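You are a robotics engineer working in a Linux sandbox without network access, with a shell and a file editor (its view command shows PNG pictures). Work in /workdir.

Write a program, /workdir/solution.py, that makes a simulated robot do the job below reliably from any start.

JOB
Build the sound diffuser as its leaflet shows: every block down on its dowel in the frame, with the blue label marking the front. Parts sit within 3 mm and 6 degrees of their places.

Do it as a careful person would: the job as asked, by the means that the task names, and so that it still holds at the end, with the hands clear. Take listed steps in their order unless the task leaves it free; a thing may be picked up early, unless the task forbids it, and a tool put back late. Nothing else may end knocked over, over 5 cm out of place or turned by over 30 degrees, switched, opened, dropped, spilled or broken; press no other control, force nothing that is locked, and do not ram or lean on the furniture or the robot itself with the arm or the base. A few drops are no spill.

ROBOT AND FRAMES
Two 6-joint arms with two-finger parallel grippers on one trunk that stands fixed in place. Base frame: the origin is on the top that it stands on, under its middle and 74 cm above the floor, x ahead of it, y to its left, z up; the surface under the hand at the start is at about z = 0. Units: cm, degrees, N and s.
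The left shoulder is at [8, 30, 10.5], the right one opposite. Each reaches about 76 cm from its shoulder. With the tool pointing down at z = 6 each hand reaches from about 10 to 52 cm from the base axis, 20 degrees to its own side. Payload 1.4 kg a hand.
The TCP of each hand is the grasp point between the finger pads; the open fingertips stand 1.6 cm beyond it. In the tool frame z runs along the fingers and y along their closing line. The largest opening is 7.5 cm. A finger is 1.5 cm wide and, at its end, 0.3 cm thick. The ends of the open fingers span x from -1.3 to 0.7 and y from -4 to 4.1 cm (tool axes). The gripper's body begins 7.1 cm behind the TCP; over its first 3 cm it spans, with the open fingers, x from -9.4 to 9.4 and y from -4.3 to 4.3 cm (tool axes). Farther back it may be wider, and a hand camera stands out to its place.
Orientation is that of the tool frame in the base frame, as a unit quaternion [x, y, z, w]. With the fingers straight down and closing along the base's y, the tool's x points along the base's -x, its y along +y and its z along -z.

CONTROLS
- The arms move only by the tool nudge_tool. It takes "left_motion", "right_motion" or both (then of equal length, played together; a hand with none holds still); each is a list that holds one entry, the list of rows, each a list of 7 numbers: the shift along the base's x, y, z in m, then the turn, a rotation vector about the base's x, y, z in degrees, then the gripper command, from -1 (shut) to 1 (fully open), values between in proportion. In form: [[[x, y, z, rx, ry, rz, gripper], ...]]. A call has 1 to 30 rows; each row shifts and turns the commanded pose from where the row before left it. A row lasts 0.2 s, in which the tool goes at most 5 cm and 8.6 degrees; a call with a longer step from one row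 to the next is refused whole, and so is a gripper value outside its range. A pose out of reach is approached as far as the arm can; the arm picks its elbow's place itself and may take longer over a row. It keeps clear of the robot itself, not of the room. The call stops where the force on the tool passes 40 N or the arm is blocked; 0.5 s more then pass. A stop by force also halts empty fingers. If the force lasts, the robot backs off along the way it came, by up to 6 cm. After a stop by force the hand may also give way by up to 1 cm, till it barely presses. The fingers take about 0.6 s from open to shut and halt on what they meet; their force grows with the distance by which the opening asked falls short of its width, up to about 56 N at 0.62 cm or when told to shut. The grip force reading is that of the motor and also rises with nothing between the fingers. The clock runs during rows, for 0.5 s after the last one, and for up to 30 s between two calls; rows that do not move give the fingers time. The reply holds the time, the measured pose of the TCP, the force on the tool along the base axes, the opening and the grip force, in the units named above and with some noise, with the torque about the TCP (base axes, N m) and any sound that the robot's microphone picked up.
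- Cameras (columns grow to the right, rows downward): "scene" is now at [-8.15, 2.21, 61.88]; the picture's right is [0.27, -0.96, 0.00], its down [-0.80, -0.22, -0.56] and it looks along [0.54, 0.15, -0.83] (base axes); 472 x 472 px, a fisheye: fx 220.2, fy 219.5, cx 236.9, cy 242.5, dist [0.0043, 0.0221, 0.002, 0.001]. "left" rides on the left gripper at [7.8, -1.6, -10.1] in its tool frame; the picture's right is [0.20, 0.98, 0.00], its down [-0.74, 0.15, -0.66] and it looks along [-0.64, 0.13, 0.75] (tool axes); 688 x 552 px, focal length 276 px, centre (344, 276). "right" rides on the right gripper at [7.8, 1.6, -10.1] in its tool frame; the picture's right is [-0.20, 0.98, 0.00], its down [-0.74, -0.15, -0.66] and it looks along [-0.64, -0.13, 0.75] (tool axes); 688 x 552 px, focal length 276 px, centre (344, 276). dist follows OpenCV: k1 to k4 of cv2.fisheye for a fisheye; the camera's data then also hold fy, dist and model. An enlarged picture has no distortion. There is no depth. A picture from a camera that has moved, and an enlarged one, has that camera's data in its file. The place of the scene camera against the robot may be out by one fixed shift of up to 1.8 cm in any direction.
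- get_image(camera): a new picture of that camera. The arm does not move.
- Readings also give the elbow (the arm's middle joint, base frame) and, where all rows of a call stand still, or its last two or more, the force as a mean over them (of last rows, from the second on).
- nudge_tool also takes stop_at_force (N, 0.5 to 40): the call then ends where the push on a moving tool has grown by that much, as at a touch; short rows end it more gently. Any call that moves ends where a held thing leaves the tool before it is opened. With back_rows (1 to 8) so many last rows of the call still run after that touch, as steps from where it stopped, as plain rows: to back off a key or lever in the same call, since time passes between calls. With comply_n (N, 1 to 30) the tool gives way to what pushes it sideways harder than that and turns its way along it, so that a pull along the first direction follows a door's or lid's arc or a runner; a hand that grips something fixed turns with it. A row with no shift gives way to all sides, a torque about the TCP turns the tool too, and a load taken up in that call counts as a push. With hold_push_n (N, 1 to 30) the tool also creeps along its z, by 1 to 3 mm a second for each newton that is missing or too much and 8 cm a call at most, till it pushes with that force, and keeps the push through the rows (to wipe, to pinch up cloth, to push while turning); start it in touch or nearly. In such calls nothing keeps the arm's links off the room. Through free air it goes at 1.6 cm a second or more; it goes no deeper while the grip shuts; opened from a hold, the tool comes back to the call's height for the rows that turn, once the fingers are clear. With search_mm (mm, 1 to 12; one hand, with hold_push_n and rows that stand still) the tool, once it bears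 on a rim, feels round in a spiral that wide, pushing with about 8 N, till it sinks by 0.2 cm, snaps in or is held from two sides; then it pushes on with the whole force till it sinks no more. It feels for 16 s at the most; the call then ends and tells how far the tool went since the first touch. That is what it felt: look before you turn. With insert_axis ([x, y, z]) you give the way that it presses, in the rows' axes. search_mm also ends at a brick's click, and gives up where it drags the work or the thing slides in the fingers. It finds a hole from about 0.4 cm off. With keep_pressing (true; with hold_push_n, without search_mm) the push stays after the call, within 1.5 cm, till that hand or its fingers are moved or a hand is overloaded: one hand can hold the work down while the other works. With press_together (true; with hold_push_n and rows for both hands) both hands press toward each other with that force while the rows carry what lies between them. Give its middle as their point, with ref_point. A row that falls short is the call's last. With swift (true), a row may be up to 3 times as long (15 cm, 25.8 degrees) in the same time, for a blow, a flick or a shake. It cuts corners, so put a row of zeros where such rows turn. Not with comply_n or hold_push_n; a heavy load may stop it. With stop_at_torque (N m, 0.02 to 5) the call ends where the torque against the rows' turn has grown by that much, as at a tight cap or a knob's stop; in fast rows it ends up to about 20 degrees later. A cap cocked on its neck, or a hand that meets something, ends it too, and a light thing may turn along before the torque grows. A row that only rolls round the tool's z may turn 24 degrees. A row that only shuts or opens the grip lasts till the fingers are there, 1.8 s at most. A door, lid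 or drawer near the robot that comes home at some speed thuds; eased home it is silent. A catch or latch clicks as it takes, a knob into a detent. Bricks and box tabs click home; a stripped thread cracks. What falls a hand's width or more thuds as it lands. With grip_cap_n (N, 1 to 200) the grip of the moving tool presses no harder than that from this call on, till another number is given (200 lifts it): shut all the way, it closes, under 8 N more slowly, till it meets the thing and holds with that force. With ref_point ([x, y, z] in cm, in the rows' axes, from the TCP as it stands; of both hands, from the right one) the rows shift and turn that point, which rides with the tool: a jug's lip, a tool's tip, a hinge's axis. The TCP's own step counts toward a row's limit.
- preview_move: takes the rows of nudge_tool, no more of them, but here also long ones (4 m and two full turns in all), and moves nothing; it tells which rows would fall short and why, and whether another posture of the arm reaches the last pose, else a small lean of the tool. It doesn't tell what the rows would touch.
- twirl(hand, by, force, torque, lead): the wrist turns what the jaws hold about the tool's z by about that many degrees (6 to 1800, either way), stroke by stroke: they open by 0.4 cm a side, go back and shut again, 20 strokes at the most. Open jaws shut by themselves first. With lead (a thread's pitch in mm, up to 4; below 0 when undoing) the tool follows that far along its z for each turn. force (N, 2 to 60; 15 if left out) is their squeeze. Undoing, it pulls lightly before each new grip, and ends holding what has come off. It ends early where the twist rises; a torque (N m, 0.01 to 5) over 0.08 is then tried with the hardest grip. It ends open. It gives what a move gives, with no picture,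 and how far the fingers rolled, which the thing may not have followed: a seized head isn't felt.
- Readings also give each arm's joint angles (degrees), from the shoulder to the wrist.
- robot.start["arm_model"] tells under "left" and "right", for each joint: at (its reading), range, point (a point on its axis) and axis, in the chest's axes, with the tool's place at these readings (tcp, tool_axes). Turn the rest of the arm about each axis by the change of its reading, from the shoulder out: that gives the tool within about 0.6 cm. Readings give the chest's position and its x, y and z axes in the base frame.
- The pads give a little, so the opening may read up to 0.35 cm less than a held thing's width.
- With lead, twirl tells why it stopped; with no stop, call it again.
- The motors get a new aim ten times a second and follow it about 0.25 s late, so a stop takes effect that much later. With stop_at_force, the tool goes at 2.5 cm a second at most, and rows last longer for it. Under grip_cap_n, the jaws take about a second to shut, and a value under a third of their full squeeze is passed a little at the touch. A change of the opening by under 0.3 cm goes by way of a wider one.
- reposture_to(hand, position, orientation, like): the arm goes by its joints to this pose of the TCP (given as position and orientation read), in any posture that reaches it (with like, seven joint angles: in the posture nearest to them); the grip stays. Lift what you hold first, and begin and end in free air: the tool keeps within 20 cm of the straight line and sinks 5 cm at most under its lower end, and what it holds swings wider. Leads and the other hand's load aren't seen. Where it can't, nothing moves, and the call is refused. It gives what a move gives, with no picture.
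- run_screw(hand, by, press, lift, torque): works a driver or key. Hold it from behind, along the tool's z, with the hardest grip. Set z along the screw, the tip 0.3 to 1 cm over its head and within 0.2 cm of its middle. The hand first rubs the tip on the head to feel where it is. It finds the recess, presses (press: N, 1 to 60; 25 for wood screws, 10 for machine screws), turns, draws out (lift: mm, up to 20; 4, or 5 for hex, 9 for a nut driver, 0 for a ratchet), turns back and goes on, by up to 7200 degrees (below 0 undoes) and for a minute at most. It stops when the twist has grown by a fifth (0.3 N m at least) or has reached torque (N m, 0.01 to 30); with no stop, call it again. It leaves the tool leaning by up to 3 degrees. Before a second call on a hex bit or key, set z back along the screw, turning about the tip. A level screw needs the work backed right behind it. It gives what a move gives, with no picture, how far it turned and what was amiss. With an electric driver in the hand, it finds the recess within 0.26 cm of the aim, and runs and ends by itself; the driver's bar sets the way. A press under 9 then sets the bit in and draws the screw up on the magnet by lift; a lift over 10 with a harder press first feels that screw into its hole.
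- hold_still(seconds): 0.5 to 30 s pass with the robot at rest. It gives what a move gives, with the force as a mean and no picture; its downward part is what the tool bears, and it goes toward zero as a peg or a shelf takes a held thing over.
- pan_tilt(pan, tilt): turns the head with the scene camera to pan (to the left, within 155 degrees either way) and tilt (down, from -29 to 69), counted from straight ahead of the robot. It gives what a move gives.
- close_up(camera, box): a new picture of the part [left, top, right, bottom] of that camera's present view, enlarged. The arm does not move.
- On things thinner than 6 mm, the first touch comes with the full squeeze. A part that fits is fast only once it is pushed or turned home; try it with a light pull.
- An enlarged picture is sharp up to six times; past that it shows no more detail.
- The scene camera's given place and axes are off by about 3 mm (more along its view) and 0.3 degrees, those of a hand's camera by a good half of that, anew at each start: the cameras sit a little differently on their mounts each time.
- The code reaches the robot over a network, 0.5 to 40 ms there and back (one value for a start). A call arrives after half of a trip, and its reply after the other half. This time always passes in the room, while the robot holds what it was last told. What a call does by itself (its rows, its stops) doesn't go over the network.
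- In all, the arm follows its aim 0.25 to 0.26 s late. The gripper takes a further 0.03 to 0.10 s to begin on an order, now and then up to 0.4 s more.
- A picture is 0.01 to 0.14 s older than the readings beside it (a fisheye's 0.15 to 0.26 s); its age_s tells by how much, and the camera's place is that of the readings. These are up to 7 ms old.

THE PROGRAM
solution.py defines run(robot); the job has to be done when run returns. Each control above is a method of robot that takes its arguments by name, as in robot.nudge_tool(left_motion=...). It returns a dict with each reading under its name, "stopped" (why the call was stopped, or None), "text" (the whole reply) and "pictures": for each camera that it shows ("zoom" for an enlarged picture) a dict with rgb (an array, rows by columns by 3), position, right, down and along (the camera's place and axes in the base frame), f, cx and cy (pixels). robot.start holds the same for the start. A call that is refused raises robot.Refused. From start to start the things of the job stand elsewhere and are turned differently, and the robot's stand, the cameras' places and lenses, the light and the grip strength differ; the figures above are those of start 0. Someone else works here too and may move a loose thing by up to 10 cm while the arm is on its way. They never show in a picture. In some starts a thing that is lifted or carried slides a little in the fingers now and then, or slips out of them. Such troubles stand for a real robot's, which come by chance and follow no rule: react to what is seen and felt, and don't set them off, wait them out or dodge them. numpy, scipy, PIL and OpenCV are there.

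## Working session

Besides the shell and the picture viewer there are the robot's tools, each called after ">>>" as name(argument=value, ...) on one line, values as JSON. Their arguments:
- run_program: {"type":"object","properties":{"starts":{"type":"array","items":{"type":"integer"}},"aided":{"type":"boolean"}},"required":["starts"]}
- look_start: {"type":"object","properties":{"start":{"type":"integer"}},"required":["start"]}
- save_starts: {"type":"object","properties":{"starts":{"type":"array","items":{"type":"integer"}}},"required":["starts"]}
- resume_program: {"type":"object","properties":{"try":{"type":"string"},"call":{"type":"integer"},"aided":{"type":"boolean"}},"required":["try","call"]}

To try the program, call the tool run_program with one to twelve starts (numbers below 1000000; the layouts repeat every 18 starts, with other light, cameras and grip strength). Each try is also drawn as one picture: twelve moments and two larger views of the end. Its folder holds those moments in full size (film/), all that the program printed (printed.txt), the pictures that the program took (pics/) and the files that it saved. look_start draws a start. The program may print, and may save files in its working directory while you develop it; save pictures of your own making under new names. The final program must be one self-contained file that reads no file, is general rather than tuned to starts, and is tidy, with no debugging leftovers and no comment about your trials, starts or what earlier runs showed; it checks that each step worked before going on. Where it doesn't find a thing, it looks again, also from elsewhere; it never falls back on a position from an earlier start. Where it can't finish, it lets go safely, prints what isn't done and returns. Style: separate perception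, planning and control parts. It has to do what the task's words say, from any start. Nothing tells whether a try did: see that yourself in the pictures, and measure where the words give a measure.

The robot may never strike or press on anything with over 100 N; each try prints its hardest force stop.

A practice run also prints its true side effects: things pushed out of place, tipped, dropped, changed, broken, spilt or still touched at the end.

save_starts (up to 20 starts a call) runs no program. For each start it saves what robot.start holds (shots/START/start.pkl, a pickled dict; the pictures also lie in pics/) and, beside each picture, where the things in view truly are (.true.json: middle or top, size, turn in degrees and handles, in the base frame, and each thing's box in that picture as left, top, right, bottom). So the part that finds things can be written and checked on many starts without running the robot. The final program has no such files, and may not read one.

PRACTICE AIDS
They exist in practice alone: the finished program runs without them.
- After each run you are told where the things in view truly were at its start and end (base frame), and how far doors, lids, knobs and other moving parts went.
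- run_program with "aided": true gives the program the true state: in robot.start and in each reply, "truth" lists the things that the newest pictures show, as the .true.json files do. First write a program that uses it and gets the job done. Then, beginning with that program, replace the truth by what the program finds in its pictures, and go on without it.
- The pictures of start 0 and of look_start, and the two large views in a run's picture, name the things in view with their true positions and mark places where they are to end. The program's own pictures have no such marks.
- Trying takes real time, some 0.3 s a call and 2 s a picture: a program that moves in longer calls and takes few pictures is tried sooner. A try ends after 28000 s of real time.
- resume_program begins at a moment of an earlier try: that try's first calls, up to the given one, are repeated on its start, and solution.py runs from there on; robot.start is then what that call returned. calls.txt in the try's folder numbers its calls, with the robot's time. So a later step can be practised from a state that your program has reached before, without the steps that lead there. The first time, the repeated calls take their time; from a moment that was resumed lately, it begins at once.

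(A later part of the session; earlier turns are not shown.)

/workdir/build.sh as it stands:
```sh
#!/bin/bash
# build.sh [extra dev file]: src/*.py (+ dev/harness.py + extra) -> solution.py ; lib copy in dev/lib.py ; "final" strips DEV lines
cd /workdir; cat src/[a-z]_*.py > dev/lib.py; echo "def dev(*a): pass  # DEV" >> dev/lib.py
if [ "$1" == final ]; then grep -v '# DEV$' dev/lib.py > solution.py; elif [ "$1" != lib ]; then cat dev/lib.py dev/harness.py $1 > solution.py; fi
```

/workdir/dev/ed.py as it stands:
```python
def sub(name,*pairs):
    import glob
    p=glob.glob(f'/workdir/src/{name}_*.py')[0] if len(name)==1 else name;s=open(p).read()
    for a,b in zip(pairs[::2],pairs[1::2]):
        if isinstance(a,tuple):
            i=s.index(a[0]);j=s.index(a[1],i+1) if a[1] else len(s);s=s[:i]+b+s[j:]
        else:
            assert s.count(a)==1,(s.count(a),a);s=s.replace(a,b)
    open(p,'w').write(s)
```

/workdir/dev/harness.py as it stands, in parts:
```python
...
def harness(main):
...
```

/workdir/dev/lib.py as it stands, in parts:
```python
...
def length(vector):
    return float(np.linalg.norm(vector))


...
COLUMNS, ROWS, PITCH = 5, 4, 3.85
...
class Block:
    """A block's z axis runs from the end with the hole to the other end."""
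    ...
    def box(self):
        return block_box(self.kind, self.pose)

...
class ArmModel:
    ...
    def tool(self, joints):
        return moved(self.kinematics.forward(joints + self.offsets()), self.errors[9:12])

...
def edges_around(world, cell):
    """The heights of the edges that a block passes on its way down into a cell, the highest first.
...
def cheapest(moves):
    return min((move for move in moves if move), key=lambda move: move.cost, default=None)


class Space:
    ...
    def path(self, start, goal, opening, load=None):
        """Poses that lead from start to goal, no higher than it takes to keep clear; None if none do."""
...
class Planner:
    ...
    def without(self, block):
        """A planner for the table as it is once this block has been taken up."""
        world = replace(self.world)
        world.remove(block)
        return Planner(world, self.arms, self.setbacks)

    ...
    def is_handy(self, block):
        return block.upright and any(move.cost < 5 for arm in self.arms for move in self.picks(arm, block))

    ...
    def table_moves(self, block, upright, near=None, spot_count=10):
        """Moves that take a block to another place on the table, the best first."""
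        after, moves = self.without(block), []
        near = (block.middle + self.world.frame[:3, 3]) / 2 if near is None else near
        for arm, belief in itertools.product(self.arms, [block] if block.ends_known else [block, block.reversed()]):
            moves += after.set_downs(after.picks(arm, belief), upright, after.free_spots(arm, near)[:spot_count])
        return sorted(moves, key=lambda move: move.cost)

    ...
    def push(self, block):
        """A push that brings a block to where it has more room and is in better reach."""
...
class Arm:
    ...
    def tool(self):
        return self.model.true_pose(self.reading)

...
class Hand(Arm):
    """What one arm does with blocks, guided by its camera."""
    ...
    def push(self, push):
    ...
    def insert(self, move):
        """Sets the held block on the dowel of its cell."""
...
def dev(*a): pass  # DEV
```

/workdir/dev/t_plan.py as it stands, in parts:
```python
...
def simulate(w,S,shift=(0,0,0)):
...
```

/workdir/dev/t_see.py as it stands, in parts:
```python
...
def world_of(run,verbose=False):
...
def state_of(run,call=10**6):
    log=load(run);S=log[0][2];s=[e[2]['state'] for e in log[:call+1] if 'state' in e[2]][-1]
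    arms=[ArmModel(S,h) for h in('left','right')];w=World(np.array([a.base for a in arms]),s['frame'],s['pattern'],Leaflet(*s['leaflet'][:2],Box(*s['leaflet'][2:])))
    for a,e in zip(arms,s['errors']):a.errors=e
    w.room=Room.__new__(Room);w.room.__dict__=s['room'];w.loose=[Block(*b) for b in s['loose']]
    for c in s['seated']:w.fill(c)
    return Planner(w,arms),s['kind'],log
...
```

```bash
cd /workdir; PYTHONPATH=dev python3 - <<'E'
from ed import sub
sub('e',('        if not move and (not step or step.cost > 15):','    def is_handy'),'''        if move or (step and step.cost < 7) or not blocks:
            return step or move
        awkward = [block for block in blocks if not self.is_handy(block)]
        step = self.move_aside([other for block in awkward for other in self.hindrances(block)], blocks, ELBOW_ROOM) or step
        if not step or step.cost > 15:
            step = cheapest([step] + [self.push(block) for block in awkward])
        return (step or self.move_aside(self.world.loose, blocks, ELBOW_ROOM)
                or self.move_aside(self.world.seated_blocks(), blocks, 2 * PITCH))

''',
'    # ---- from the table into the frame ----','''    def hindrances(self, block):
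        """The neighbours without any one of which a block would be handy."""
        return [other for other in self.world.loose if other is not block
                and length(other.middle - block.middle) < ELBOW_ROOM and self.without(other).is_handy(block)]

    # ---- from the table into the frame ----''',
('    def make_room','    # ---- where to look from'),'''    def move_aside(self, others, blocks, reach):
        """A move that takes one of the others, the nearer the better, out of this reach of the blocks."""
        def distance(other):
            return min(length(block.middle - other.middle) for block in blocks)

        for other in sorted((other for other in others if other not in blocks and distance(other) < reach), key=distance):
            for move in self.table_moves(other, True):
                if distance(Block(other.kind, move.target)) > reach:
                    return move
        return None

''',
"MIN_MARGIN = 3.0 ","ELBOW_ROOM = 20.0                   # within this distance one block may hinder the gripping of another\nMIN_MARGIN = 3.0 ")
sub('b','    def loose_boxes(self):','''    def seated_blocks(self):
        return [Block(self.pattern[cell], self.frame @ box.pose) for cell, box in self.seated.items()]

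    def loose_boxes(self):''')
E
./build.sh lib; cat > dev/t_plan2.py <<'E'
import sys;sys.path.insert(0,'dev')
from t_plan import *
from multiprocessing import Pool
cv2.setNumThreads(1)
def one(run):
    try:
        p,kind,log=state_of(run,70);w=p.world;S=log[0][2]
    except Exception:w,S=world_of(run)
    if not w.pattern:w.pattern={(i,3-j):'corb'.index(c) for j,row in enumerate('rcbob/obcrc/borcr/crobo'.split('/')) for i,c in enumerate(row)}
    import io,contextlib
    f=io.StringIO()
    with contextlib.redirect_stdout(f):simulate(w,S)
    return run+' '+' '.join(x for x in f.getvalue().split() if '>>' in x or '!' in x or '/' not in x or int(x.split('/')[-1])>6)
for o in Pool(2).imap(one,sys.argv[1:]):print(o)
E
OMP_NUM_THREADS=1 OPENBLAS_NUM_THREADS=1 timeout 570 python3 dev/t_plan2.py runs/015_start{1,4,5,7,8,9,10,12,14,15,16,35} runs/014_start{13,20,21,24,29} runs/013_start18
```

```text
runs/015_start1 [4, 4] rc>>/-0/2 33s
runs/015_start4 [4, 4] rc>>/24/3 ro11/35/8 lr>>/-24/5 31s
runs/015_start5 [4, 4] rc>>/-0/2 ro>>/32/2 rr>>/48/3 26s
runs/015_start7 [4, 4] lc>>/-32/5 27s
runs/015_start8 [4, 4] lc00/-5/8 rr>>/40/2 25s
runs/015_start9 [4, 4] rc>>/-24/2 rr>>/24/2 28s
runs/015_start10 [4, 4] rc>>/8/2 rr10/40/7 rr>>/48/3 31s
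runs/015_start12 [4, 4] STUCK[] ro>>/16/3 rr>>/24/2 rb43/40/8 23s
runs/015_start14 [4, 4] rb>>/8/1 rc>>/-24/2 ro11/20/7 33s
runs/015_start15 [4, 4] rc00/-10/7 rb12/35/7 26s
runs/015_start16 [4, 4] ro11/25/7 25s
runs/015_start35 [4, 4] rb>>/8/2 lb>>/16/1 rc>>/-32/5 38s
runs/014_start13 [4, 4] 24s
runs/014_start20 [4, 4] rc>>/-0/2 ro>>/8/4 PUSH[14.81 37. 3.39]7 lr>>/-24/3 37s
runs/014_start21 [4, 4] rc>>/-0/2 lo11/35/7 25s
runs/014_start24 [4, 3] lc00/10/7 lo>>/-8/2 PUSH[17.61 30.68 4.41]8 lb>>/-0/2 31s
runs/014_start29 [4, 4] lr>>/-32/5 31s
runs/013_start18 [4, 4] rc42/30/8 rr>>/16/1 27s
```

```bash
cd /workdir; cat dev/main.py; cat build.sh; cat > dev/inject.py <<'E'
_rng=np.random.default_rng(5)
_line=Hand.line_up;_ins=Hand.insert
def _i(s,move):
    s.bad=int(_rng.integers(len(edges_around(s.world,move.cell)))) if _rng.random()<0.3 else -1
    return _ins(s,move)
def _l(s,cell,offset,height,tol,steps):
    if s.bad==0:
        a=_rng.uniform(0,6.28)+s.tool[0,3];o=_rng.uniform(.25,.5)*np.array([np.cos(a),np.sin(a)]);dev('INJECT',height,o);offset=offset+o
    s.bad-=1
    return _line(s,cell,offset,height,tol,steps)
Hand.line_up=_l;Hand.insert=_i
run=harness(run)
E
./build.sh dev/inject.py; python3 -c "import solution"
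```

```text
run=harness(run)
#!/bin/bash
# build.sh [extra dev file]: src/*.py (+ dev/harness.py + extra) -> solution.py ; lib copy in dev/lib.py ; "final" strips DEV lines
cd /workdir; cat src/[a-z]_*.py > dev/lib.py; echo "def dev(*a): pass  # DEV" >> dev/lib.py
if [ "$1" == final ]; then grep -v '# DEV$' dev/lib.py > solution.py; elif [ "$1" != lib ]; then cat dev/lib.py dev/harness.py $1 > solution.py; fi
```

>>> run_program(starts=[5,9,12,14,35,29,2,3,6,11,31,36], aided=true)

```text
start 5: the program ran to its end; ended at 1457 s after 1137 calls; force stops 0; side effects: none; picture: runs/016_start5/film.png
truly, at the start (base frame, cm): diffuser frame middle [42.4, 8.8, 1.3], turned -96.0 degrees; diffuser block middle [46.7, 26.0, 3.4], turned -5.0 degrees; diffuser block middle [31.1, 45.1, 1.4], turned -124.0 degrees; diffuser block middle [40.4, -7.8, 4.4], turned -82.0 degrees; diffuser block middle [50.0, -7.2, 2.4], turned -102.0 degrees; diffuser block middle [15.2, -2.9, 4.4], turned -71.0 degrees; diffuser block middle [45.7, -15.8, 2.4], turned -86.0 degrees; diffuser block middle [27.1, -1.2, 4.4], turned -84.0 degrees; diffuser block middle [22.5, -10.2, 1.4], turned -143.0 degrees; diffuser block middle [31.2, 26.7, 3.4], turned -69.0 degrees; diffuser block middle [38.1, 28.8, 1.4], turned -94.0 degrees; diffuser block middle [13.0, 16.0, 4.4], turned -88.0 degrees; diffuser block middle [46.9, 37.5, 2.4], turned -135.0 degrees; diffuser block middle [19.4, 24.8, 3.4], turned -105.0 degrees; diffuser block middle [13.3, -16.3, 1.4], turned -71.0 degrees; diffuser block middle [25.2, 32.3, 3.4], turned -91.0 degrees
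truly, at the end (base frame, cm): diffuser frame middle [42.4, 8.8, 1.3], turned -96.0 degrees; diffuser block middle [39.6, 1.4, 4.6], turned -5.0 degrees; diffuser block middle [44.3, 8.6, 2.6], turned 174.0 degrees; diffuser block middle [47.3, 0.5, 5.6], turned -95.0 degrees; diffuser block middle [47.8, 4.4, 3.6], turned 175.0 degrees; diffuser block middle [44.8, 12.5, 5.6], turned -6.0 degrees; diffuser block middle [40.9, 12.9, 3.6], turned -6.0 degrees; diffuser block middle [36.3, 5.7, 5.6], turned -97.0 degrees; diffuser block middle [40.1, 5.2, 2.6], turned -96.0 degrees; diffuser block middle [37.1, 13.3, 4.6], turned -96.0 degrees; diffuser block middle [48.6, 12.0, 2.6], turned -96.0 degrees; diffuser block middle [48.2, 8.2, 5.6], turned -97.0 degrees; diffuser block middle [36.6, 9.5, 3.6], turned 173.0 degrees; diffuser block middle [43.9, 4.8, 4.6], turned -6.0 degrees; diffuser block middle [43.4, 1.0, 2.6], turned -6.0 degrees; diffuser block middle [49.0, 15.8, 4.6], turned 174.0 degrees
Looking again: the block is not between the fingers.
The diffuser is complete.

start 9: the program ran to its end; ended at 1358 s after 1062 calls; force stops 0; side effects: none; picture: runs/016_start9/film.png
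truly, at the start (base frame, cm): diffuser frame middle [41.5, 14.4, 1.3], turned -94.0 degrees; diffuser block middle [51.7, 30.3, 3.4], turned 105.0 degrees; diffuser block middle [38.4, -1.5, 4.4], turned 77.0 degrees; diffuser block middle [48.5, -1.3, 2.4], turned -91.0 degrees; diffuser block middle [22.9, -8.5, 4.4], turned -99.0 degrees; diffuser block middle [40.8, -8.7, 2.4], turned -102.0 degrees; diffuser block middle [24.0, 1.6, 4.4], turned -61.0 degrees; diffuser block middle [39.5, -15.4, 1.4], turned -83.0 degrees; diffuser block middle [30.9, 32.4, 3.4], turned -136.0 degrees; diffuser block middle [26.8, 39.8, 1.4], turned -112.0 degrees; diffuser block middle [23.4, 26.1, 4.4], turned -116.0 degrees; diffuser block middle [52.4, 40.4, 2.4], turned -78.0 degrees; diffuser block middle [19.0, -19.3, 1.4], turned -64.0 degrees; diffuser block middle [33.7, 39.4, 3.4], turned -84.0 degrees; diffuser block middle [33.2, -14.9, 1.4], turned -118.0 degrees; diffuser block middle [47.2, -13.3, 3.4], turned -124.0 degrees
truly, at the end (base frame, cm): diffuser frame middle [41.5, 14.4, 1.3], turned -94.0 degrees; diffuser block middle [36.0, 18.7, 4.6], turned 86.0 degrees; diffuser block middle [39.4, 10.7, 2.6], turned 86.0 degrees; diffuser block middle [46.8, 6.3, 5.6], turned 86.0 degrees; diffuser block middle [47.0, 10.2, 3.6], turned -3.0 degrees; diffuser block middle [40.2, 22.2, 5.6], turned -3.0 degrees; diffuser block middle [39.8, 18.4, 3.6], turned -4.0 degrees; diffuser block middle [47.3, 14.0, 5.6], turned -3.0 degrees; diffuser block middle [36.3, 22.5, 2.6], turned -94.0 degrees; diffuser block middle [43.2, 10.4, 4.6], turned 177.0 degrees; diffuser block middle [43.4, 14.3, 2.6], turned -93.0 degrees; diffuser block middle [43.7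, 18.1, 5.6], turned 176.0 degrees; diffuser block middle [44.0, 21.9, 3.6], turned -94.0 degrees; diffuser block middle [39.1, 6.9, 4.6], turned 176.0 degrees; diffuser block middle [47.5, 17.9, 2.6], turned -3.0 degrees; diffuser block middle [47.8, 21.7, 4.6], turned 176.0 degrees
Looking again: the block is not where it was.
The diffuser is complete.

start 12: the program ran to its end; ended at 520 s after 266 calls; force stops 0; side effects: none; picture: runs/016_start12/film.png
truly, at the start (base frame, cm): diffuser frame middle [42.9, 8.6, 1.3], turned -89.0 degrees; diffuser block middle [52.3, 28.5, 3.4], turned -93.0 degrees; diffuser block middle [39.9, -6.9, 4.4], turned -95.0 degrees; diffuser block middle [49.6, -6.6, 2.4], turned -78.0 degrees; diffuser block middle [14.1, -4.2, 4.4], turned -68.0 degrees; diffuser block middle [41.0, -13.4, 2.4], turned -72.0 degrees; diffuser block middle [22.5, 0.1, 4.4], turned -57.0 degrees; diffuser block middle [40.8, -19.6, 1.4], turned -97.0 degrees; diffuser block middle [45.8, 26.3, 3.4], turned -95.0 degrees; diffuser block middle [35.0, 37.6, 1.4], turned -73.0 degrees; diffuser block middle [17.0, 26.0, 4.4], turned -134.0 degrees; diffuser block middle [50.9, 38.4, 2.4], turned -113.0 degrees; diffuser block middle [26.4, 28.5, 3.4], turned -99.0 degrees; diffuser block middle [18.7, -18.0, 1.4], turned -178.0 degrees; diffuser block middle [34.0, 30.5, 3.4], turned -107.0 degrees; diffuser block middle [32.9, -26.4, 1.4], turned -76.0 degrees
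truly, at the end (base frame, cm): diffuser frame middle [42.9, 8.6, 1.3], turned -89.0 degrees; diffuser block middle [52.3, 28.5, 3.4], turned -93.0 degrees; diffuser block middle [14.7, 35.8, 1.4], turned -65.0 degrees; diffuser block middle [39.9, -6.9, 4.4], turned -95.0 degrees; diffuser block middle [49.6, -6.6, 2.4], turned -78.0 degrees; diffuser block middle [14.1, -4.2, 4.4], turned -68.0 degrees; diffuser block middle [41.0, -13.4, 2.4], turned -72.0 degrees; diffuser block middle [22.5, 0.1, 4.4], turned -57.0 degrees; diffuser block middle [44.9, 8.7, 2.6], turned -178.0 degrees; diffuser block middle [45.8, 26.3, 3.4], turned -95.0 degrees; diffuser block middle [48.6, 12.5, 2.6], turned 180.0 degrees; diffuser block middle [17.0, 26.0, 4.4], turned -134.0 degrees; diffuser block middle [50.9, 38.4, 2.4], turned -113.0 degrees; diffuser block middle [26.4, 28.5, 3.4], turned -99.0 degrees; diffuser block middle [45.0, 0.9, 2.6], turned -179.0 degrees; diffuser block middle [34.0, 30.5, 3.4], turned -107.0 degrees
Not done: no further cream block can be found and gripped; 16 of the blocks are not in the frame.

start 14: the program ran to its end; ended at 1370 s after 1084 calls; force stops 0; side effects: none; picture: runs/016_start14/film.png
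truly, at the start (base frame, cm): diffuser frame middle [34.6, 3.7, 1.3], turned -98.0 degrees; diffuser block middle [52.8, 20.5, 3.4], turned -87.0 degrees; diffuser block middle [21.5, 33.6, 1.4], turned -28.0 degrees; diffuser block middle [38.7, -12.8, 4.4], turned -77.0 degrees; diffuser block middle [45.5, -13.9, 2.4], turned -83.0 degrees; diffuser block middle [17.1, -14.8, 4.4], turned -96.0 degrees; diffuser block middle [39.9, -25.0, 2.4], turned 135.0 degrees; diffuser block middle [15.4, -4.4, 4.4], turned -73.0 degrees; diffuser block middle [25.1, -14.4, 1.4], turned -87.0 degrees; diffuser block middle [31.0, 23.1, 3.4], turned -64.0 degrees; diffuser block middle [40.1, 26.3, 1.4], turned -89.0 degrees; diffuser block middle [18.3, 16.0, 4.4], turned -81.0 degrees; diffuser block middle [50.6, 27.7, 2.4], turned -64.0 degrees; diffuser block middle [22.7, 22.4, 3.4], turned -118.0 degrees; diffuser block middle [14.1, -23.2, 1.4], turned -71.0 degrees; diffuser block middle [34.2, 30.2, 3.4], turned -77.0 degrees
truly, at the end (base frame, cm): diffuser frame middle [34.6, 3.8, 1.3], turned -98.0 degrees; diffuser block middle [32.7, 4.1, 4.6], turned -97.0 degrees; diffuser block middle [32.2, 0.2, 2.6], turned -98.0 degrees; diffuser block middle [37.1, 7.3, 5.6], turned -7.0 degrees; diffuser block middle [33.3, 7.8, 3.6], turned -97.0 degrees; diffuser block middle [33.8, 11.6, 5.6], turned -8.0 degrees; diffuser block middle [27.9, -3.1, 3.6], turned 172.0 degrees; diffuser block middle [39.3, -4.7, 5.6], turned -98.0 degrees; diffuser block middle [35.5, -4.2, 2.6], turned -8.0 degrees; diffuser block middle [41.4, 10.6, 4.6], turned -96.0 degrees; diffuser block middle [40.9, 6.8, 2.6], turned -97.0 degrees; diffuser block middle [28.4, 0.8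, 5.6], turned -98.0 degrees; diffuser block middle [37.6, 11.1, 3.6], turned -7.0 degrees; diffuser block middle [36.0, -0.3, 4.6], turned 171.0 degrees; diffuser block middle [29.9, 12.2, 2.6], turned 82.0 degrees; diffuser block middle [29.4, 8.3, 4.6], turned -98.0 degrees
The diffuser is complete.

start 35: the program ran to its end; ended at 1792 s after 1292 calls; force stops 0; side effects: none; picture: runs/016_start35/film.png
truly, at the start (base frame, cm): diffuser frame middle [32.9, 1.5, 1.3], turned -170.0 degrees; diffuser block middle [47.0, 19.1, 3.4], turned -134.0 degrees; diffuser block middle [38.1, 33.4, 1.4], turned -143.0 degrees; diffuser block middle [38.2, -13.3, 4.4], turned -92.0 degrees; diffuser block middle [48.0, -14.5, 2.4], turned -81.0 degrees; diffuser block middle [21.0, -25.3, 4.4], turned -106.0 degrees; diffuser block middle [43.2, -25.6, 2.4], turned 151.0 degrees; diffuser block middle [15.0, -11.0, 4.4], turned -99.0 degrees; diffuser block middle [32.1, -20.4, 1.4], turned -119.0 degrees; diffuser block middle [30.6, 16.9, 3.4], turned -102.0 degrees; diffuser block middle [40.7, 25.8, 1.4], turned 154.0 degrees; diffuser block middle [24.8, 19.3, 4.4], turned -89.0 degrees; diffuser block middle [50.2, 27.7, 2.4], turned 63.0 degrees; diffuser block middle [15.2, 11.8, 3.4], turned -66.0 degrees; diffuser block middle [13.8, -27.3, 1.4], turned -91.0 degrees; diffuser block middle [31.8, 23.5, 3.4], turned -98.0 degrees
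truly, at the end (base frame, cm): diffuser frame middle [32.9, 1.5, 1.3], turned -170.0 degrees; diffuser block middle [29.4, -1.0, 4.6], turned 10.0 degrees; diffuser block middle [28.8, 2.8, 2.6], turned -78.0 degrees; diffuser block middle [33.8, -4.2, 5.6], turned -78.0 degrees; diffuser block middle [36.3, 4.1, 3.6], turned -169.0 degrees; diffuser block middle [26.3, -5.5, 5.6], turned 10.0 degrees; diffuser block middle [31.8, 7.2, 3.6], turned -79.0 degrees; diffuser block middle [40.2, 4.7, 5.6], turned -169.0 degrees; diffuser block middle [25.6, -1.7, 2.6], turned -170.0 degrees; diffuser block middle [32.6, 3.4, 4.6], turned -167.0 degrees; diffuser block middle [33.2, -0.4, 2.6], turned 10.0 degrees; diffuser block middle [28.1, 6.5, 5.6], turned -170.0 degrees; diffuser block middle [40.8, 0.9, 3.6], turned 11.0 degrees; diffuser block middle [24.9, 2.0, 4.6], turned -80.0 degrees; diffuser block middle [39.4, 8.6, 2.6], turned -81.0 degrees; diffuser block middle [35.7, 7.9, 4.6], turned -170.0 degrees
Looking again: the block is not between the fingers.
The diffuser is complete.

start 29: the program ran to its end; ended at 1382 s after 1110 calls; force stops 0; side effects: none; picture: runs/016_start29/film.png
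truly, at the start (base frame, cm): diffuser frame middle [33.8, 8.3, 1.3], turned -9.0 degrees; diffuser block middle [50.6, 22.2, 3.4], turned -98.0 degrees; diffuser block middle [33.1, 38.3, 1.4], turned 113.0 degrees; diffuser block middle [41.7, -8.7, 4.4], turned -107.0 degrees; diffuser block middle [49.1, -10.3, 2.4], turned -100.0 degrees; diffuser block middle [16.5, -10.1, 4.4], turned -51.0 degrees; diffuser block middle [40.8, -21.0, 2.4], turned 24.0 degrees; diffuser block middle [17.3, 1.4, 4.4], turned -91.0 degrees; diffuser block middle [32.4, -16.1, 1.4], turned -120.0 degrees; diffuser block middle [28.9, 28.1, 3.4], turned -92.0 degrees; diffuser block middle [42.9, 32.5, 1.4], turned -83.0 degrees; diffuser block middle [17.3, 25.3, 4.4], turned -83.0 degrees; diffuser block middle [50.5, 29.6, 2.4], turned -121.0 degrees; diffuser block middle [21.9, -16.9, 1.4], turned -137.0 degrees; diffuser block middle [26.5, 34.5, 3.4], turned -89.0 degrees; diffuser block middle [39.3, -27.8, 1.4], turned -173.0 degrees
truly, at the end (base frame, cm): diffuser frame middle [33.8, 8.3, 1.3], turned -9.0 degrees; diffuser block middle [27.0, 15.2, 4.6], turned 171.0 degrees; diffuser block middle [41.7, 9.0, 2.6], turned 172.0 degrees; diffuser block middle [36.7, 2.0, 5.6], turned -99.0 degrees; diffuser block middle [29.7, 7.0, 3.6], turned -9.0 degrees; diffuser block middle [34.7, 14.1, 5.6], turned 81.0 degrees; diffuser block middle [32.9, 2.6, 3.6], turned 80.0 degrees; diffuser block middle [25.9, 7.7, 5.6], turned -9.0 degrees; diffuser block middle [37.3, 5.8, 2.6], turned -99.0 degrees; diffuser block middle [29.1, 3.2, 4.6], turned -100.0 degrees; diffuser block middle [30.8, 14.6, 2.6], turned 81.0 degrees; diffuser block middle [30.3, 10.9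, 5.6], turned -99.0 degrees; diffuser block middle [40.5, 1.4, 3.6], turned 171.0 degrees; diffuser block middle [33.4, 6.4, 4.6], turned -9.0 degrees; diffuser block middle [25.2, 3.8, 2.6], turned -99.0 degrees; diffuser block middle [37.9, 9.6, 4.6], turned 82.0 degrees
Looking again: the block is not where it was.
The diffuser is complete.

start 2: the program ran to its end; ended at 1452 s after 1002 calls; force stops 0; side effects: none; picture: runs/016_start2/film.png
truly, at the start (base frame, cm): diffuser frame middle [36.4, 9.9, 1.3], turned -96.0 degrees; diffuser block middle [50.2, 28.6, 3.4], turned -115.0 degrees; diffuser block middle [25.6, 45.2, 1.4], turned -70.0 degrees; diffuser block middle [41.0, -7.8, 4.4], turned -66.0 degrees; diffuser block middle [47.8, -9.2, 2.4], turned -90.0 degrees; diffuser block middle [14.4, -10.6, 4.4], turned -126.0 degrees; diffuser block middle [38.2, -14.7, 2.4], turned -96.0 degrees; diffuser block middle [20.1, 0.6, 4.4], turned 88.0 degrees; diffuser block middle [25.7, -13.0, 1.4], turned -68.0 degrees; diffuser block middle [30.4, 26.1, 3.4], turned -100.0 degrees; diffuser block middle [35.3, 35.5, 1.4], turned 162.0 degrees; diffuser block middle [19.0, 16.8, 4.4], turned -76.0 degrees; diffuser block middle [48.2, 35.9, 2.4], turned 159.0 degrees; diffuser block middle [14.7, 32.3, 3.4], turned -65.0 degrees; diffuser block middle [18.8, -20.0, 1.4], turned -115.0 degrees; diffuser block middle [23.3, 36.0, 3.4], turned -68.0 degrees
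truly, at the end (base frame, cm): diffuser frame middle [36.4, 10.0, 1.3], turned -96.0 degrees; diffuser block middle [33.7, 2.5, 4.6], turned -95.0 degrees; diffuser block middle [41.0, -7.8, 4.4], turned -66.0 degrees; diffuser block middle [34.8, 14.0, 3.6], turned 85.0 degrees; diffuser block middle [30.2, 6.7, 5.6], turned -5.0 degrees; diffuser block middle [29.8, 2.8, 3.6], turned -95.0 degrees; diffuser block middle [42.1, 9.4, 5.6], turned 175.0 degrees; diffuser block middle [38.0, 6.0, 4.6], turned -95.0 degrees; diffuser block middle [42.5, 13.3, 2.6], turned 174.0 degrees; diffuser block middle [19.0, 16.8, 4.4], turned -76.0 degrees; diffuser block middle [41.8, 5.5, 3.6], turned 85.0 degrees; diffuser block middle [34.4, 10.2, 4.6], turned -7.0 degrees; diffuser block middle [31.4, 18.2, 2.6], turned 84.0 degrees; diffuser block middle [42.8, 17.1, 4.6], turned -5.0 degrees; diffuser block middle [31.0, 14.4, 4.6], turned 174.0 degrees; diffuser block middle [35.2, 17.8, 5.6], turned -5.0 degrees
Not done: no further cream block can be found and gripped; 3 of the blocks are not in the frame.

start 3: the program ran to its end; ended at 1421 s after 1121 calls; force stops 0; side effects: none; picture: runs/016_start3/film.png
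truly, at the start (base frame, cm): diffuser frame middle [40.1, 9.9, 1.3], turned 166.0 degrees; diffuser block middle [48.4, 25.5, 3.4], turned -174.0 degrees; diffuser block middle [39.0, -7.8, 4.4], turned -90.0 degrees; diffuser block middle [48.9, -6.9, 2.4], turned 150.0 degrees; diffuser block middle [24.3, -16.2, 4.4], turned -72.0 degrees; diffuser block middle [39.4, -17.9, 2.4], turned -62.0 degrees; diffuser block middle [24.6, -9.5, 4.4], turned -96.0 degrees; diffuser block middle [30.9, -15.7, 1.4], turned -108.0 degrees; diffuser block middle [32.5, 27.5, 3.4], turned -71.0 degrees; diffuser block middle [35.9, 34.2, 1.4], turned 154.0 degrees; diffuser block middle [16.2, 17.2, 4.4], turned 76.0 degrees; diffuser block middle [53.2, 32.3, 2.4], turned -57.0 degrees; diffuser block middle [21.0, 32.6, 3.4], turned -85.0 degrees; diffuser block middle [15.7, -18.9, 1.4], turned -99.0 degrees; diffuser block middle [26.9, 34.4, 3.4], turned -77.0 degrees; diffuser block middle [25.5, -25.0, 1.4], turned -97.0 degrees
truly, at the end (base frame, cm): diffuser frame middle [40.1, 9.9, 1.3], turned 166.0 degrees; diffuser block middle [35.9, 9.0, 4.6], turned 165.0 degrees; diffuser block middle [32.1, 10.0, 2.6], turned 167.0 degrees; diffuser block middle [43.4, 7.1, 5.6], turned -14.0 degrees; diffuser block middle [47.1, 6.1, 3.6], turned 167.0 degrees; diffuser block middle [48.0, 9.9, 5.6], turned -14.0 degrees; diffuser block middle [34.9, 5.2, 3.6], turned -14.0 degrees; diffuser block middle [37.7, 16.5, 5.6], turned -13.0 degrees; diffuser block middle [48.9, 13.6, 2.6], turned -104.0 degrees; diffuser block middle [33.1, 13.7, 4.6], turned -105.0 degrees; diffuser block middle [42.5, 3.4, 2.6], turned -14.0 degrees; diffuser block middle [38.7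, 4.3, 5.6], turned 76.0 degrees; diffuser block middle [34.0, 17.4, 3.6], turned -103.0 degrees; diffuser block middle [45.2, 14.6, 4.6], turned 165.0 degrees; diffuser block middle [36.8, 12.8, 2.6], turned 166.0 degrees; diffuser block middle [40.6, 11.8, 4.6], turned -104.0 degrees
The diffuser is complete.

start 6: the program ran to its end; ended at 1346 s after 1047 calls; force stops 0; side effects: none; picture: runs/016_start6/film.png
truly, at the start (base frame, cm): diffuser frame middle [38.9, 38.3, 1.3], turned -82.0 degrees; diffuser block middle [50.2, 55.2, 3.4], turned -103.0 degrees; diffuser block middle [13.3, 59.2, 1.4], turned -63.0 degrees; diffuser block middle [39.7, 21.8, 4.4], turned -80.0 degrees; diffuser block middle [49.8, 22.1, 2.4], turned -65.0 degrees; diffuser block middle [21.2, 14.1, 4.4], turned -71.0 degrees; diffuser block middle [39.8, 11.8, 2.4], turned -93.0 degrees; diffuser block middle [29.6, 17.1, 1.4], turned -106.0 degrees; diffuser block middle [21.3, 53.1, 3.4], turned -91.0 degrees; diffuser block middle [31.9, 61.6, 1.4], turned -34.0 degrees; diffuser block middle [13.6, 47.8, 4.4], turned -32.0 degrees; diffuser block middle [47.6, 62.6, 2.4], turned -91.0 degrees; diffuser block middle [24.3, 59.2, 3.4], turned -63.0 degrees; diffuser block middle [24.9, 3.4, 1.4], turned -104.0 degrees; diffuser block middle [30.9, 68.3, 3.4], turned 118.0 degrees; diffuser block middle [34.7, 4.0, 1.4], turned -109.0 degrees
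truly, at the end (base frame, cm): diffuser frame middle [38.9, 38.3, 1.3], turned -82.0 degrees; diffuser block middle [37.0, 38.1, 4.6], turned -82.0 degrees; diffuser block middle [37.5, 34.2, 2.6], turned -172.0 degrees; diffuser block middle [33.7, 33.8, 5.6], turned 7.0 degrees; diffuser block middle [39.9, 46.2, 3.6], turned 7.0 degrees; diffuser block middle [44.7, 39.1, 5.6], turned 8.0 degrees; diffuser block middle [33.2, 37.5, 3.6], turned 8.0 degrees; diffuser block middle [40.3, 42.4, 5.6], turned 97.0 degrees; diffuser block middle [41.8, 30.9, 2.6], turned -171.0 degrees; diffuser block middle [38.0, 30.4, 4.6], turned -173.0 degrees; diffuser block middle [32.2, 45.2, 2.6], turned 8.0 degrees; diffuser block middle [36.0, 45.7, 5.6], turned -173.0 degrees; diffuser block middle [36.5, 41.8, 3.6], turned -83.0 degrees; diffuser block middle [41.3, 34.7, 4.6], turned -80.0 degrees; diffuser block middle [44.1, 42.9, 2.6], turned 8.0 degrees; diffuser block middle [43.7, 46.7, 4.6], turned 98.0 degrees
The diffuser is complete.

start 11: the program ran to its end; ended at 1450 s after 1118 calls; force stops 0; side effects: none; picture: runs/016_start11/film.png
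truly, at the start (base frame, cm): diffuser frame middle [33.8, 8.3, 1.3], turned -9.0 degrees; diffuser block middle [50.6, 22.2, 3.4], turned -98.0 degrees; diffuser block middle [33.1, 38.3, 1.4], turned 113.0 degrees; diffuser block middle [41.7, -8.7, 4.4], turned -107.0 degrees; diffuser block middle [49.1, -10.3, 2.4], turned -100.0 degrees; diffuser block middle [16.5, -10.1, 4.4], turned -51.0 degrees; diffuser block middle [40.8, -21.0, 2.4], turned 24.0 degrees; diffuser block middle [17.3, 1.4, 4.4], turned -91.0 degrees; diffuser block middle [32.4, -16.1, 1.4], turned -120.0 degrees; diffuser block middle [28.9, 28.1, 3.4], turned -92.0 degrees; diffuser block middle [42.9, 32.5, 1.4], turned -83.0 degrees; diffuser block middle [17.3, 25.3, 4.4], turned -83.0 degrees; diffuser block middle [50.5, 29.6, 2.4], turned -121.0 degrees; diffuser block middle [15.0, 32.8, 3.4], turned -56.0 degrees; diffuser block middle [21.9, -16.9, 1.4], turned -137.0 degrees; diffuser block middle [26.5, 34.5, 3.4], turned -89.0 degrees
truly, at the end (base frame, cm): diffuser frame middle [33.8, 8.3, 1.3], turned -9.0 degrees; diffuser block middle [27.1, 15.3, 4.6], turned 171.0 degrees; diffuser block middle [41.7, 9.1, 2.6], turned 171.0 degrees; diffuser block middle [30.3, 10.8, 5.6], turned 171.0 degrees; diffuser block middle [29.7, 7.0, 3.6], turned -99.0 degrees; diffuser block middle [34.7, 14.0, 5.6], turned 85.0 degrees; diffuser block middle [32.9, 2.6, 3.6], turned 81.0 degrees; diffuser block middle [25.8, 7.6, 5.6], turned -9.0 degrees; diffuser block middle [37.3, 5.8, 2.6], turned -99.0 degrees; diffuser block middle [29.1, 3.2, 4.6], turned -99.0 degrees; diffuser block middle [30.8, 14.6, 2.6], turned 81.0 degrees; diffuser block middle [36.7, 2.0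, 5.6], turned -9.0 degrees; diffuser block middle [40.5, 1.4, 3.6], turned 170.0 degrees; diffuser block middle [33.5, 6.4, 4.6], turned -8.0 degrees; diffuser block middle [25.2, 3.8, 2.6], turned -99.0 degrees; diffuser block middle [37.9, 9.6, 4.6], turned 81.0 degrees
Looking again: the block is not between the fingers.
Looking again: the block is not between the fingers.
Looking again: the block is not between the fingers.
The diffuser is complete.

start 31: the program ran to its end; ended at 1322 s after 1028 calls; force stops 0; side effects: none; picture: runs/016_start31/film.png
truly, at the start (base frame, cm): diffuser frame middle [38.3, 19.1, 1.3], turned -14.0 degrees; diffuser block middle [49.1, 37.5, 3.4], turned -76.0 degrees; diffuser block middle [22.5, 54.7, 1.4], turned -146.0 degrees; diffuser block middle [38.7, 1.3, 4.4], turned -86.0 degrees; diffuser block middle [46.9, 0.6, 2.4], turned -111.0 degrees; diffuser block middle [18.1, -5.9, 4.4], turned -52.0 degrees; diffuser block middle [46.6, -7.2, 2.4], turned -83.0 degrees; diffuser block middle [20.0, 4.5, 4.4], turned -120.0 degrees; diffuser block middle [26.7, -3.8, 1.4], turned -88.0 degrees; diffuser block middle [25.4, 35.2, 3.4], turned -105.0 degrees; diffuser block middle [34.7, 48.4, 1.4], turned -63.0 degrees; diffuser block middle [17.8, 31.8, 4.4], turned 109.0 degrees; diffuser block middle [52.7, 44.9, 2.4], turned -143.0 degrees; diffuser block middle [14.4, 38.4, 3.4], turned -93.0 degrees; diffuser block middle [18.9, -12.5, 1.4], turned -101.0 degrees; diffuser block middle [34.0, 41.6, 3.4], turned -110.0 degrees
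truly, at the end (base frame, cm): diffuser frame middle [38.3, 19.1, 1.3], turned -14.0 degrees; diffuser block middle [37.8, 17.2, 4.6], turned -103.0 degrees; diffuser block middle [35.9, 25.6, 2.6], turned 166.0 degrees; diffuser block middle [47.2, 22.8, 5.6], turned -104.0 degrees; diffuser block middle [34.1, 18.1, 3.6], turned -104.0 degrees; diffuser block middle [35.0, 21.8, 5.6], turned -14.0 degrees; diffuser block middle [44.4, 11.6, 3.6], turned -13.0 degrees; diffuser block middle [30.4, 19.1, 5.6], turned -104.0 degrees; diffuser block middle [41.5, 16.2, 2.6], turned -14.0 degrees; diffuser block middle [42.5, 20.0, 4.6], turned 166.0 degrees; diffuser block middle [46.2, 19.1, 2.6], turned 166.0 degrees; diffuser block middle [39.7, 24.7, 5.6], turned 166.0 degrees; diffuser block middle [31.2, 22.8, 3.6], turned 166.0 degrees; diffuser block middle [33.2, 14.4, 4.6], turned 166.0 degrees; diffuser block middle [29.4, 15.3, 2.6], turned -104.0 degrees; diffuser block middle [32.1, 26.5, 4.6], turned -103.0 degrees
The diffuser is complete.

start 36: the program ran to its end; ended at 1259 s after 999 calls; force stops 0; side effects: none; picture: runs/016_start36/film.png
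truly, at the start (base frame, cm): diffuser frame middle [38.4, 19.6, 1.3], turned -94.0 degrees; diffuser block middle [46.2, 36.4, 3.4], turned -77.0 degrees; diffuser block middle [21.8, 53.8, 1.4], turned 26.0 degrees; diffuser block middle [38.8, 3.8, 4.4], turned -105.0 degrees; diffuser block middle [46.6, 3.1, 2.4], turned -74.0 degrees; diffuser block middle [18.0, -4.0, 4.4], turned -71.0 degrees; diffuser block middle [38.2, -3.8, 2.4], turned -85.0 degrees; diffuser block middle [20.7, 3.2, 4.4], turned -70.0 degrees; diffuser block middle [24.7, -3.6, 1.4], turned 124.0 degrees; diffuser block middle [23.3, 26.0, 3.4], turned -90.0 degrees; diffuser block middle [31.2, 35.9, 1.4], turned -73.0 degrees; diffuser block middle [18.4, 34.7, 4.4], turned -76.0 degrees; diffuser block middle [46.5, 42.9, 2.4], turned -124.0 degrees; diffuser block middle [16.4, 41.6, 3.4], turned -83.0 degrees; diffuser block middle [25.9, -13.5, 1.4], turned -117.0 degrees; diffuser block middle [26.3, 42.2, 3.4], turned -106.0 degrees
truly, at the end (base frame, cm): diffuser frame middle [38.4, 19.6, 1.3], turned -94.0 degrees; diffuser block middle [40.1, 15.7, 4.6], turned -93.0 degrees; diffuser block middle [36.3, 15.9, 2.6], turned 177.0 degrees; diffuser block middle [44.2, 19.2, 5.6], turned -93.0 degrees; diffuser block middle [43.9, 15.4, 3.6], turned -93.0 degrees; diffuser block middle [32.4, 16.2, 5.6], turned -3.0 degrees; diffuser block middle [36.7, 23.6, 3.6], turned -4.0 degrees; diffuser block middle [43.7, 11.6, 5.6], turned -3.0 degrees; diffuser block middle [33.1, 27.7, 2.6], turned 176.0 degrees; diffuser block middle [44.7, 27.0, 4.6], turned -3.0 degrees; diffuser block middle [40.3, 19.5, 2.6], turned -4.0 degrees; diffuser block middle [40.6, 23.3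, 5.6], turned 176.0 degrees; diffuser block middle [32.1, 12.3, 3.6], turned 177.0 degrees; diffuser block middle [36.0, 12.0, 4.6], turned 177.0 degrees; diffuser block middle [44.4, 23.1, 2.6], turned -94.0 degrees; diffuser block middle [32.9, 23.8, 4.6], turned 177.0 degrees
The diffuser is complete.
```

```bash
cd /workdir; ls; ls runs | tail -30; wc -l src/*.py; cat dev/sum.sh; cat build.sh
```

```text
build.sh
dev
pics
runs
shots
solution.py
src
start0
tile.py
v
014_start13
014_start20
014_start21
014_start24
014_start29
014_start35
015_start1
015_start10
015_start12
015_start14
015_start15
015_start16
015_start35
015_start4
015_start5
015_start7
015_start8
015_start9
016_start11
016_start12
016_start14
016_start2
016_start29
016_start3
016_start31
016_start35
016_start36
016_start5
016_start6
016_start9
   139 src/a_base.py
   197 src/b_kit.py
   218 src/c_kin.py
   688 src/d_see.py
   443 src/e_plan.py
   147 src/f_ctl.py
   265 src/g_hand.py
   244 src/h_job.py
  2341 total
#!/bin/bash
# short digest of runs
for r in "$@"; do echo "== $r steps $(grep -c STEP $r/dev.txt) stuck $(grep -c STUCK $r/dev.txt) minaim $(awk '$2=="aim"{print $3}' $r/dev.txt | sort -n | head -2 | xargs) maxhole $(awk '$2=="hole"&&$4!="None"{print $4}' $r/dev.txt | sort -n | tail -2 | xargs) $(tail -1 $r/dev.txt)"
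grep -E 'blocks|SETBACK|ODD|lost|fallen|search|Push|Error|None cost' $r/dev.txt | cut -c1-170 | head -${N:-14}; done
#!/bin/bash
# build.sh [extra dev file]: src/*.py (+ dev/harness.py + extra) -> solution.py ; lib copy in dev/lib.py ; "final" strips DEV lines
cd /workdir; cat src/[a-z]_*.py > dev/lib.py; echo "def dev(*a): pass  # DEV" >> dev/lib.py
if [ "$1" == final ]; then grep -v '# DEV$' dev/lib.py > solution.py; elif [ "$1" != lib ]; then cat dev/lib.py dev/harness.py $1 > solution.py; fi
```

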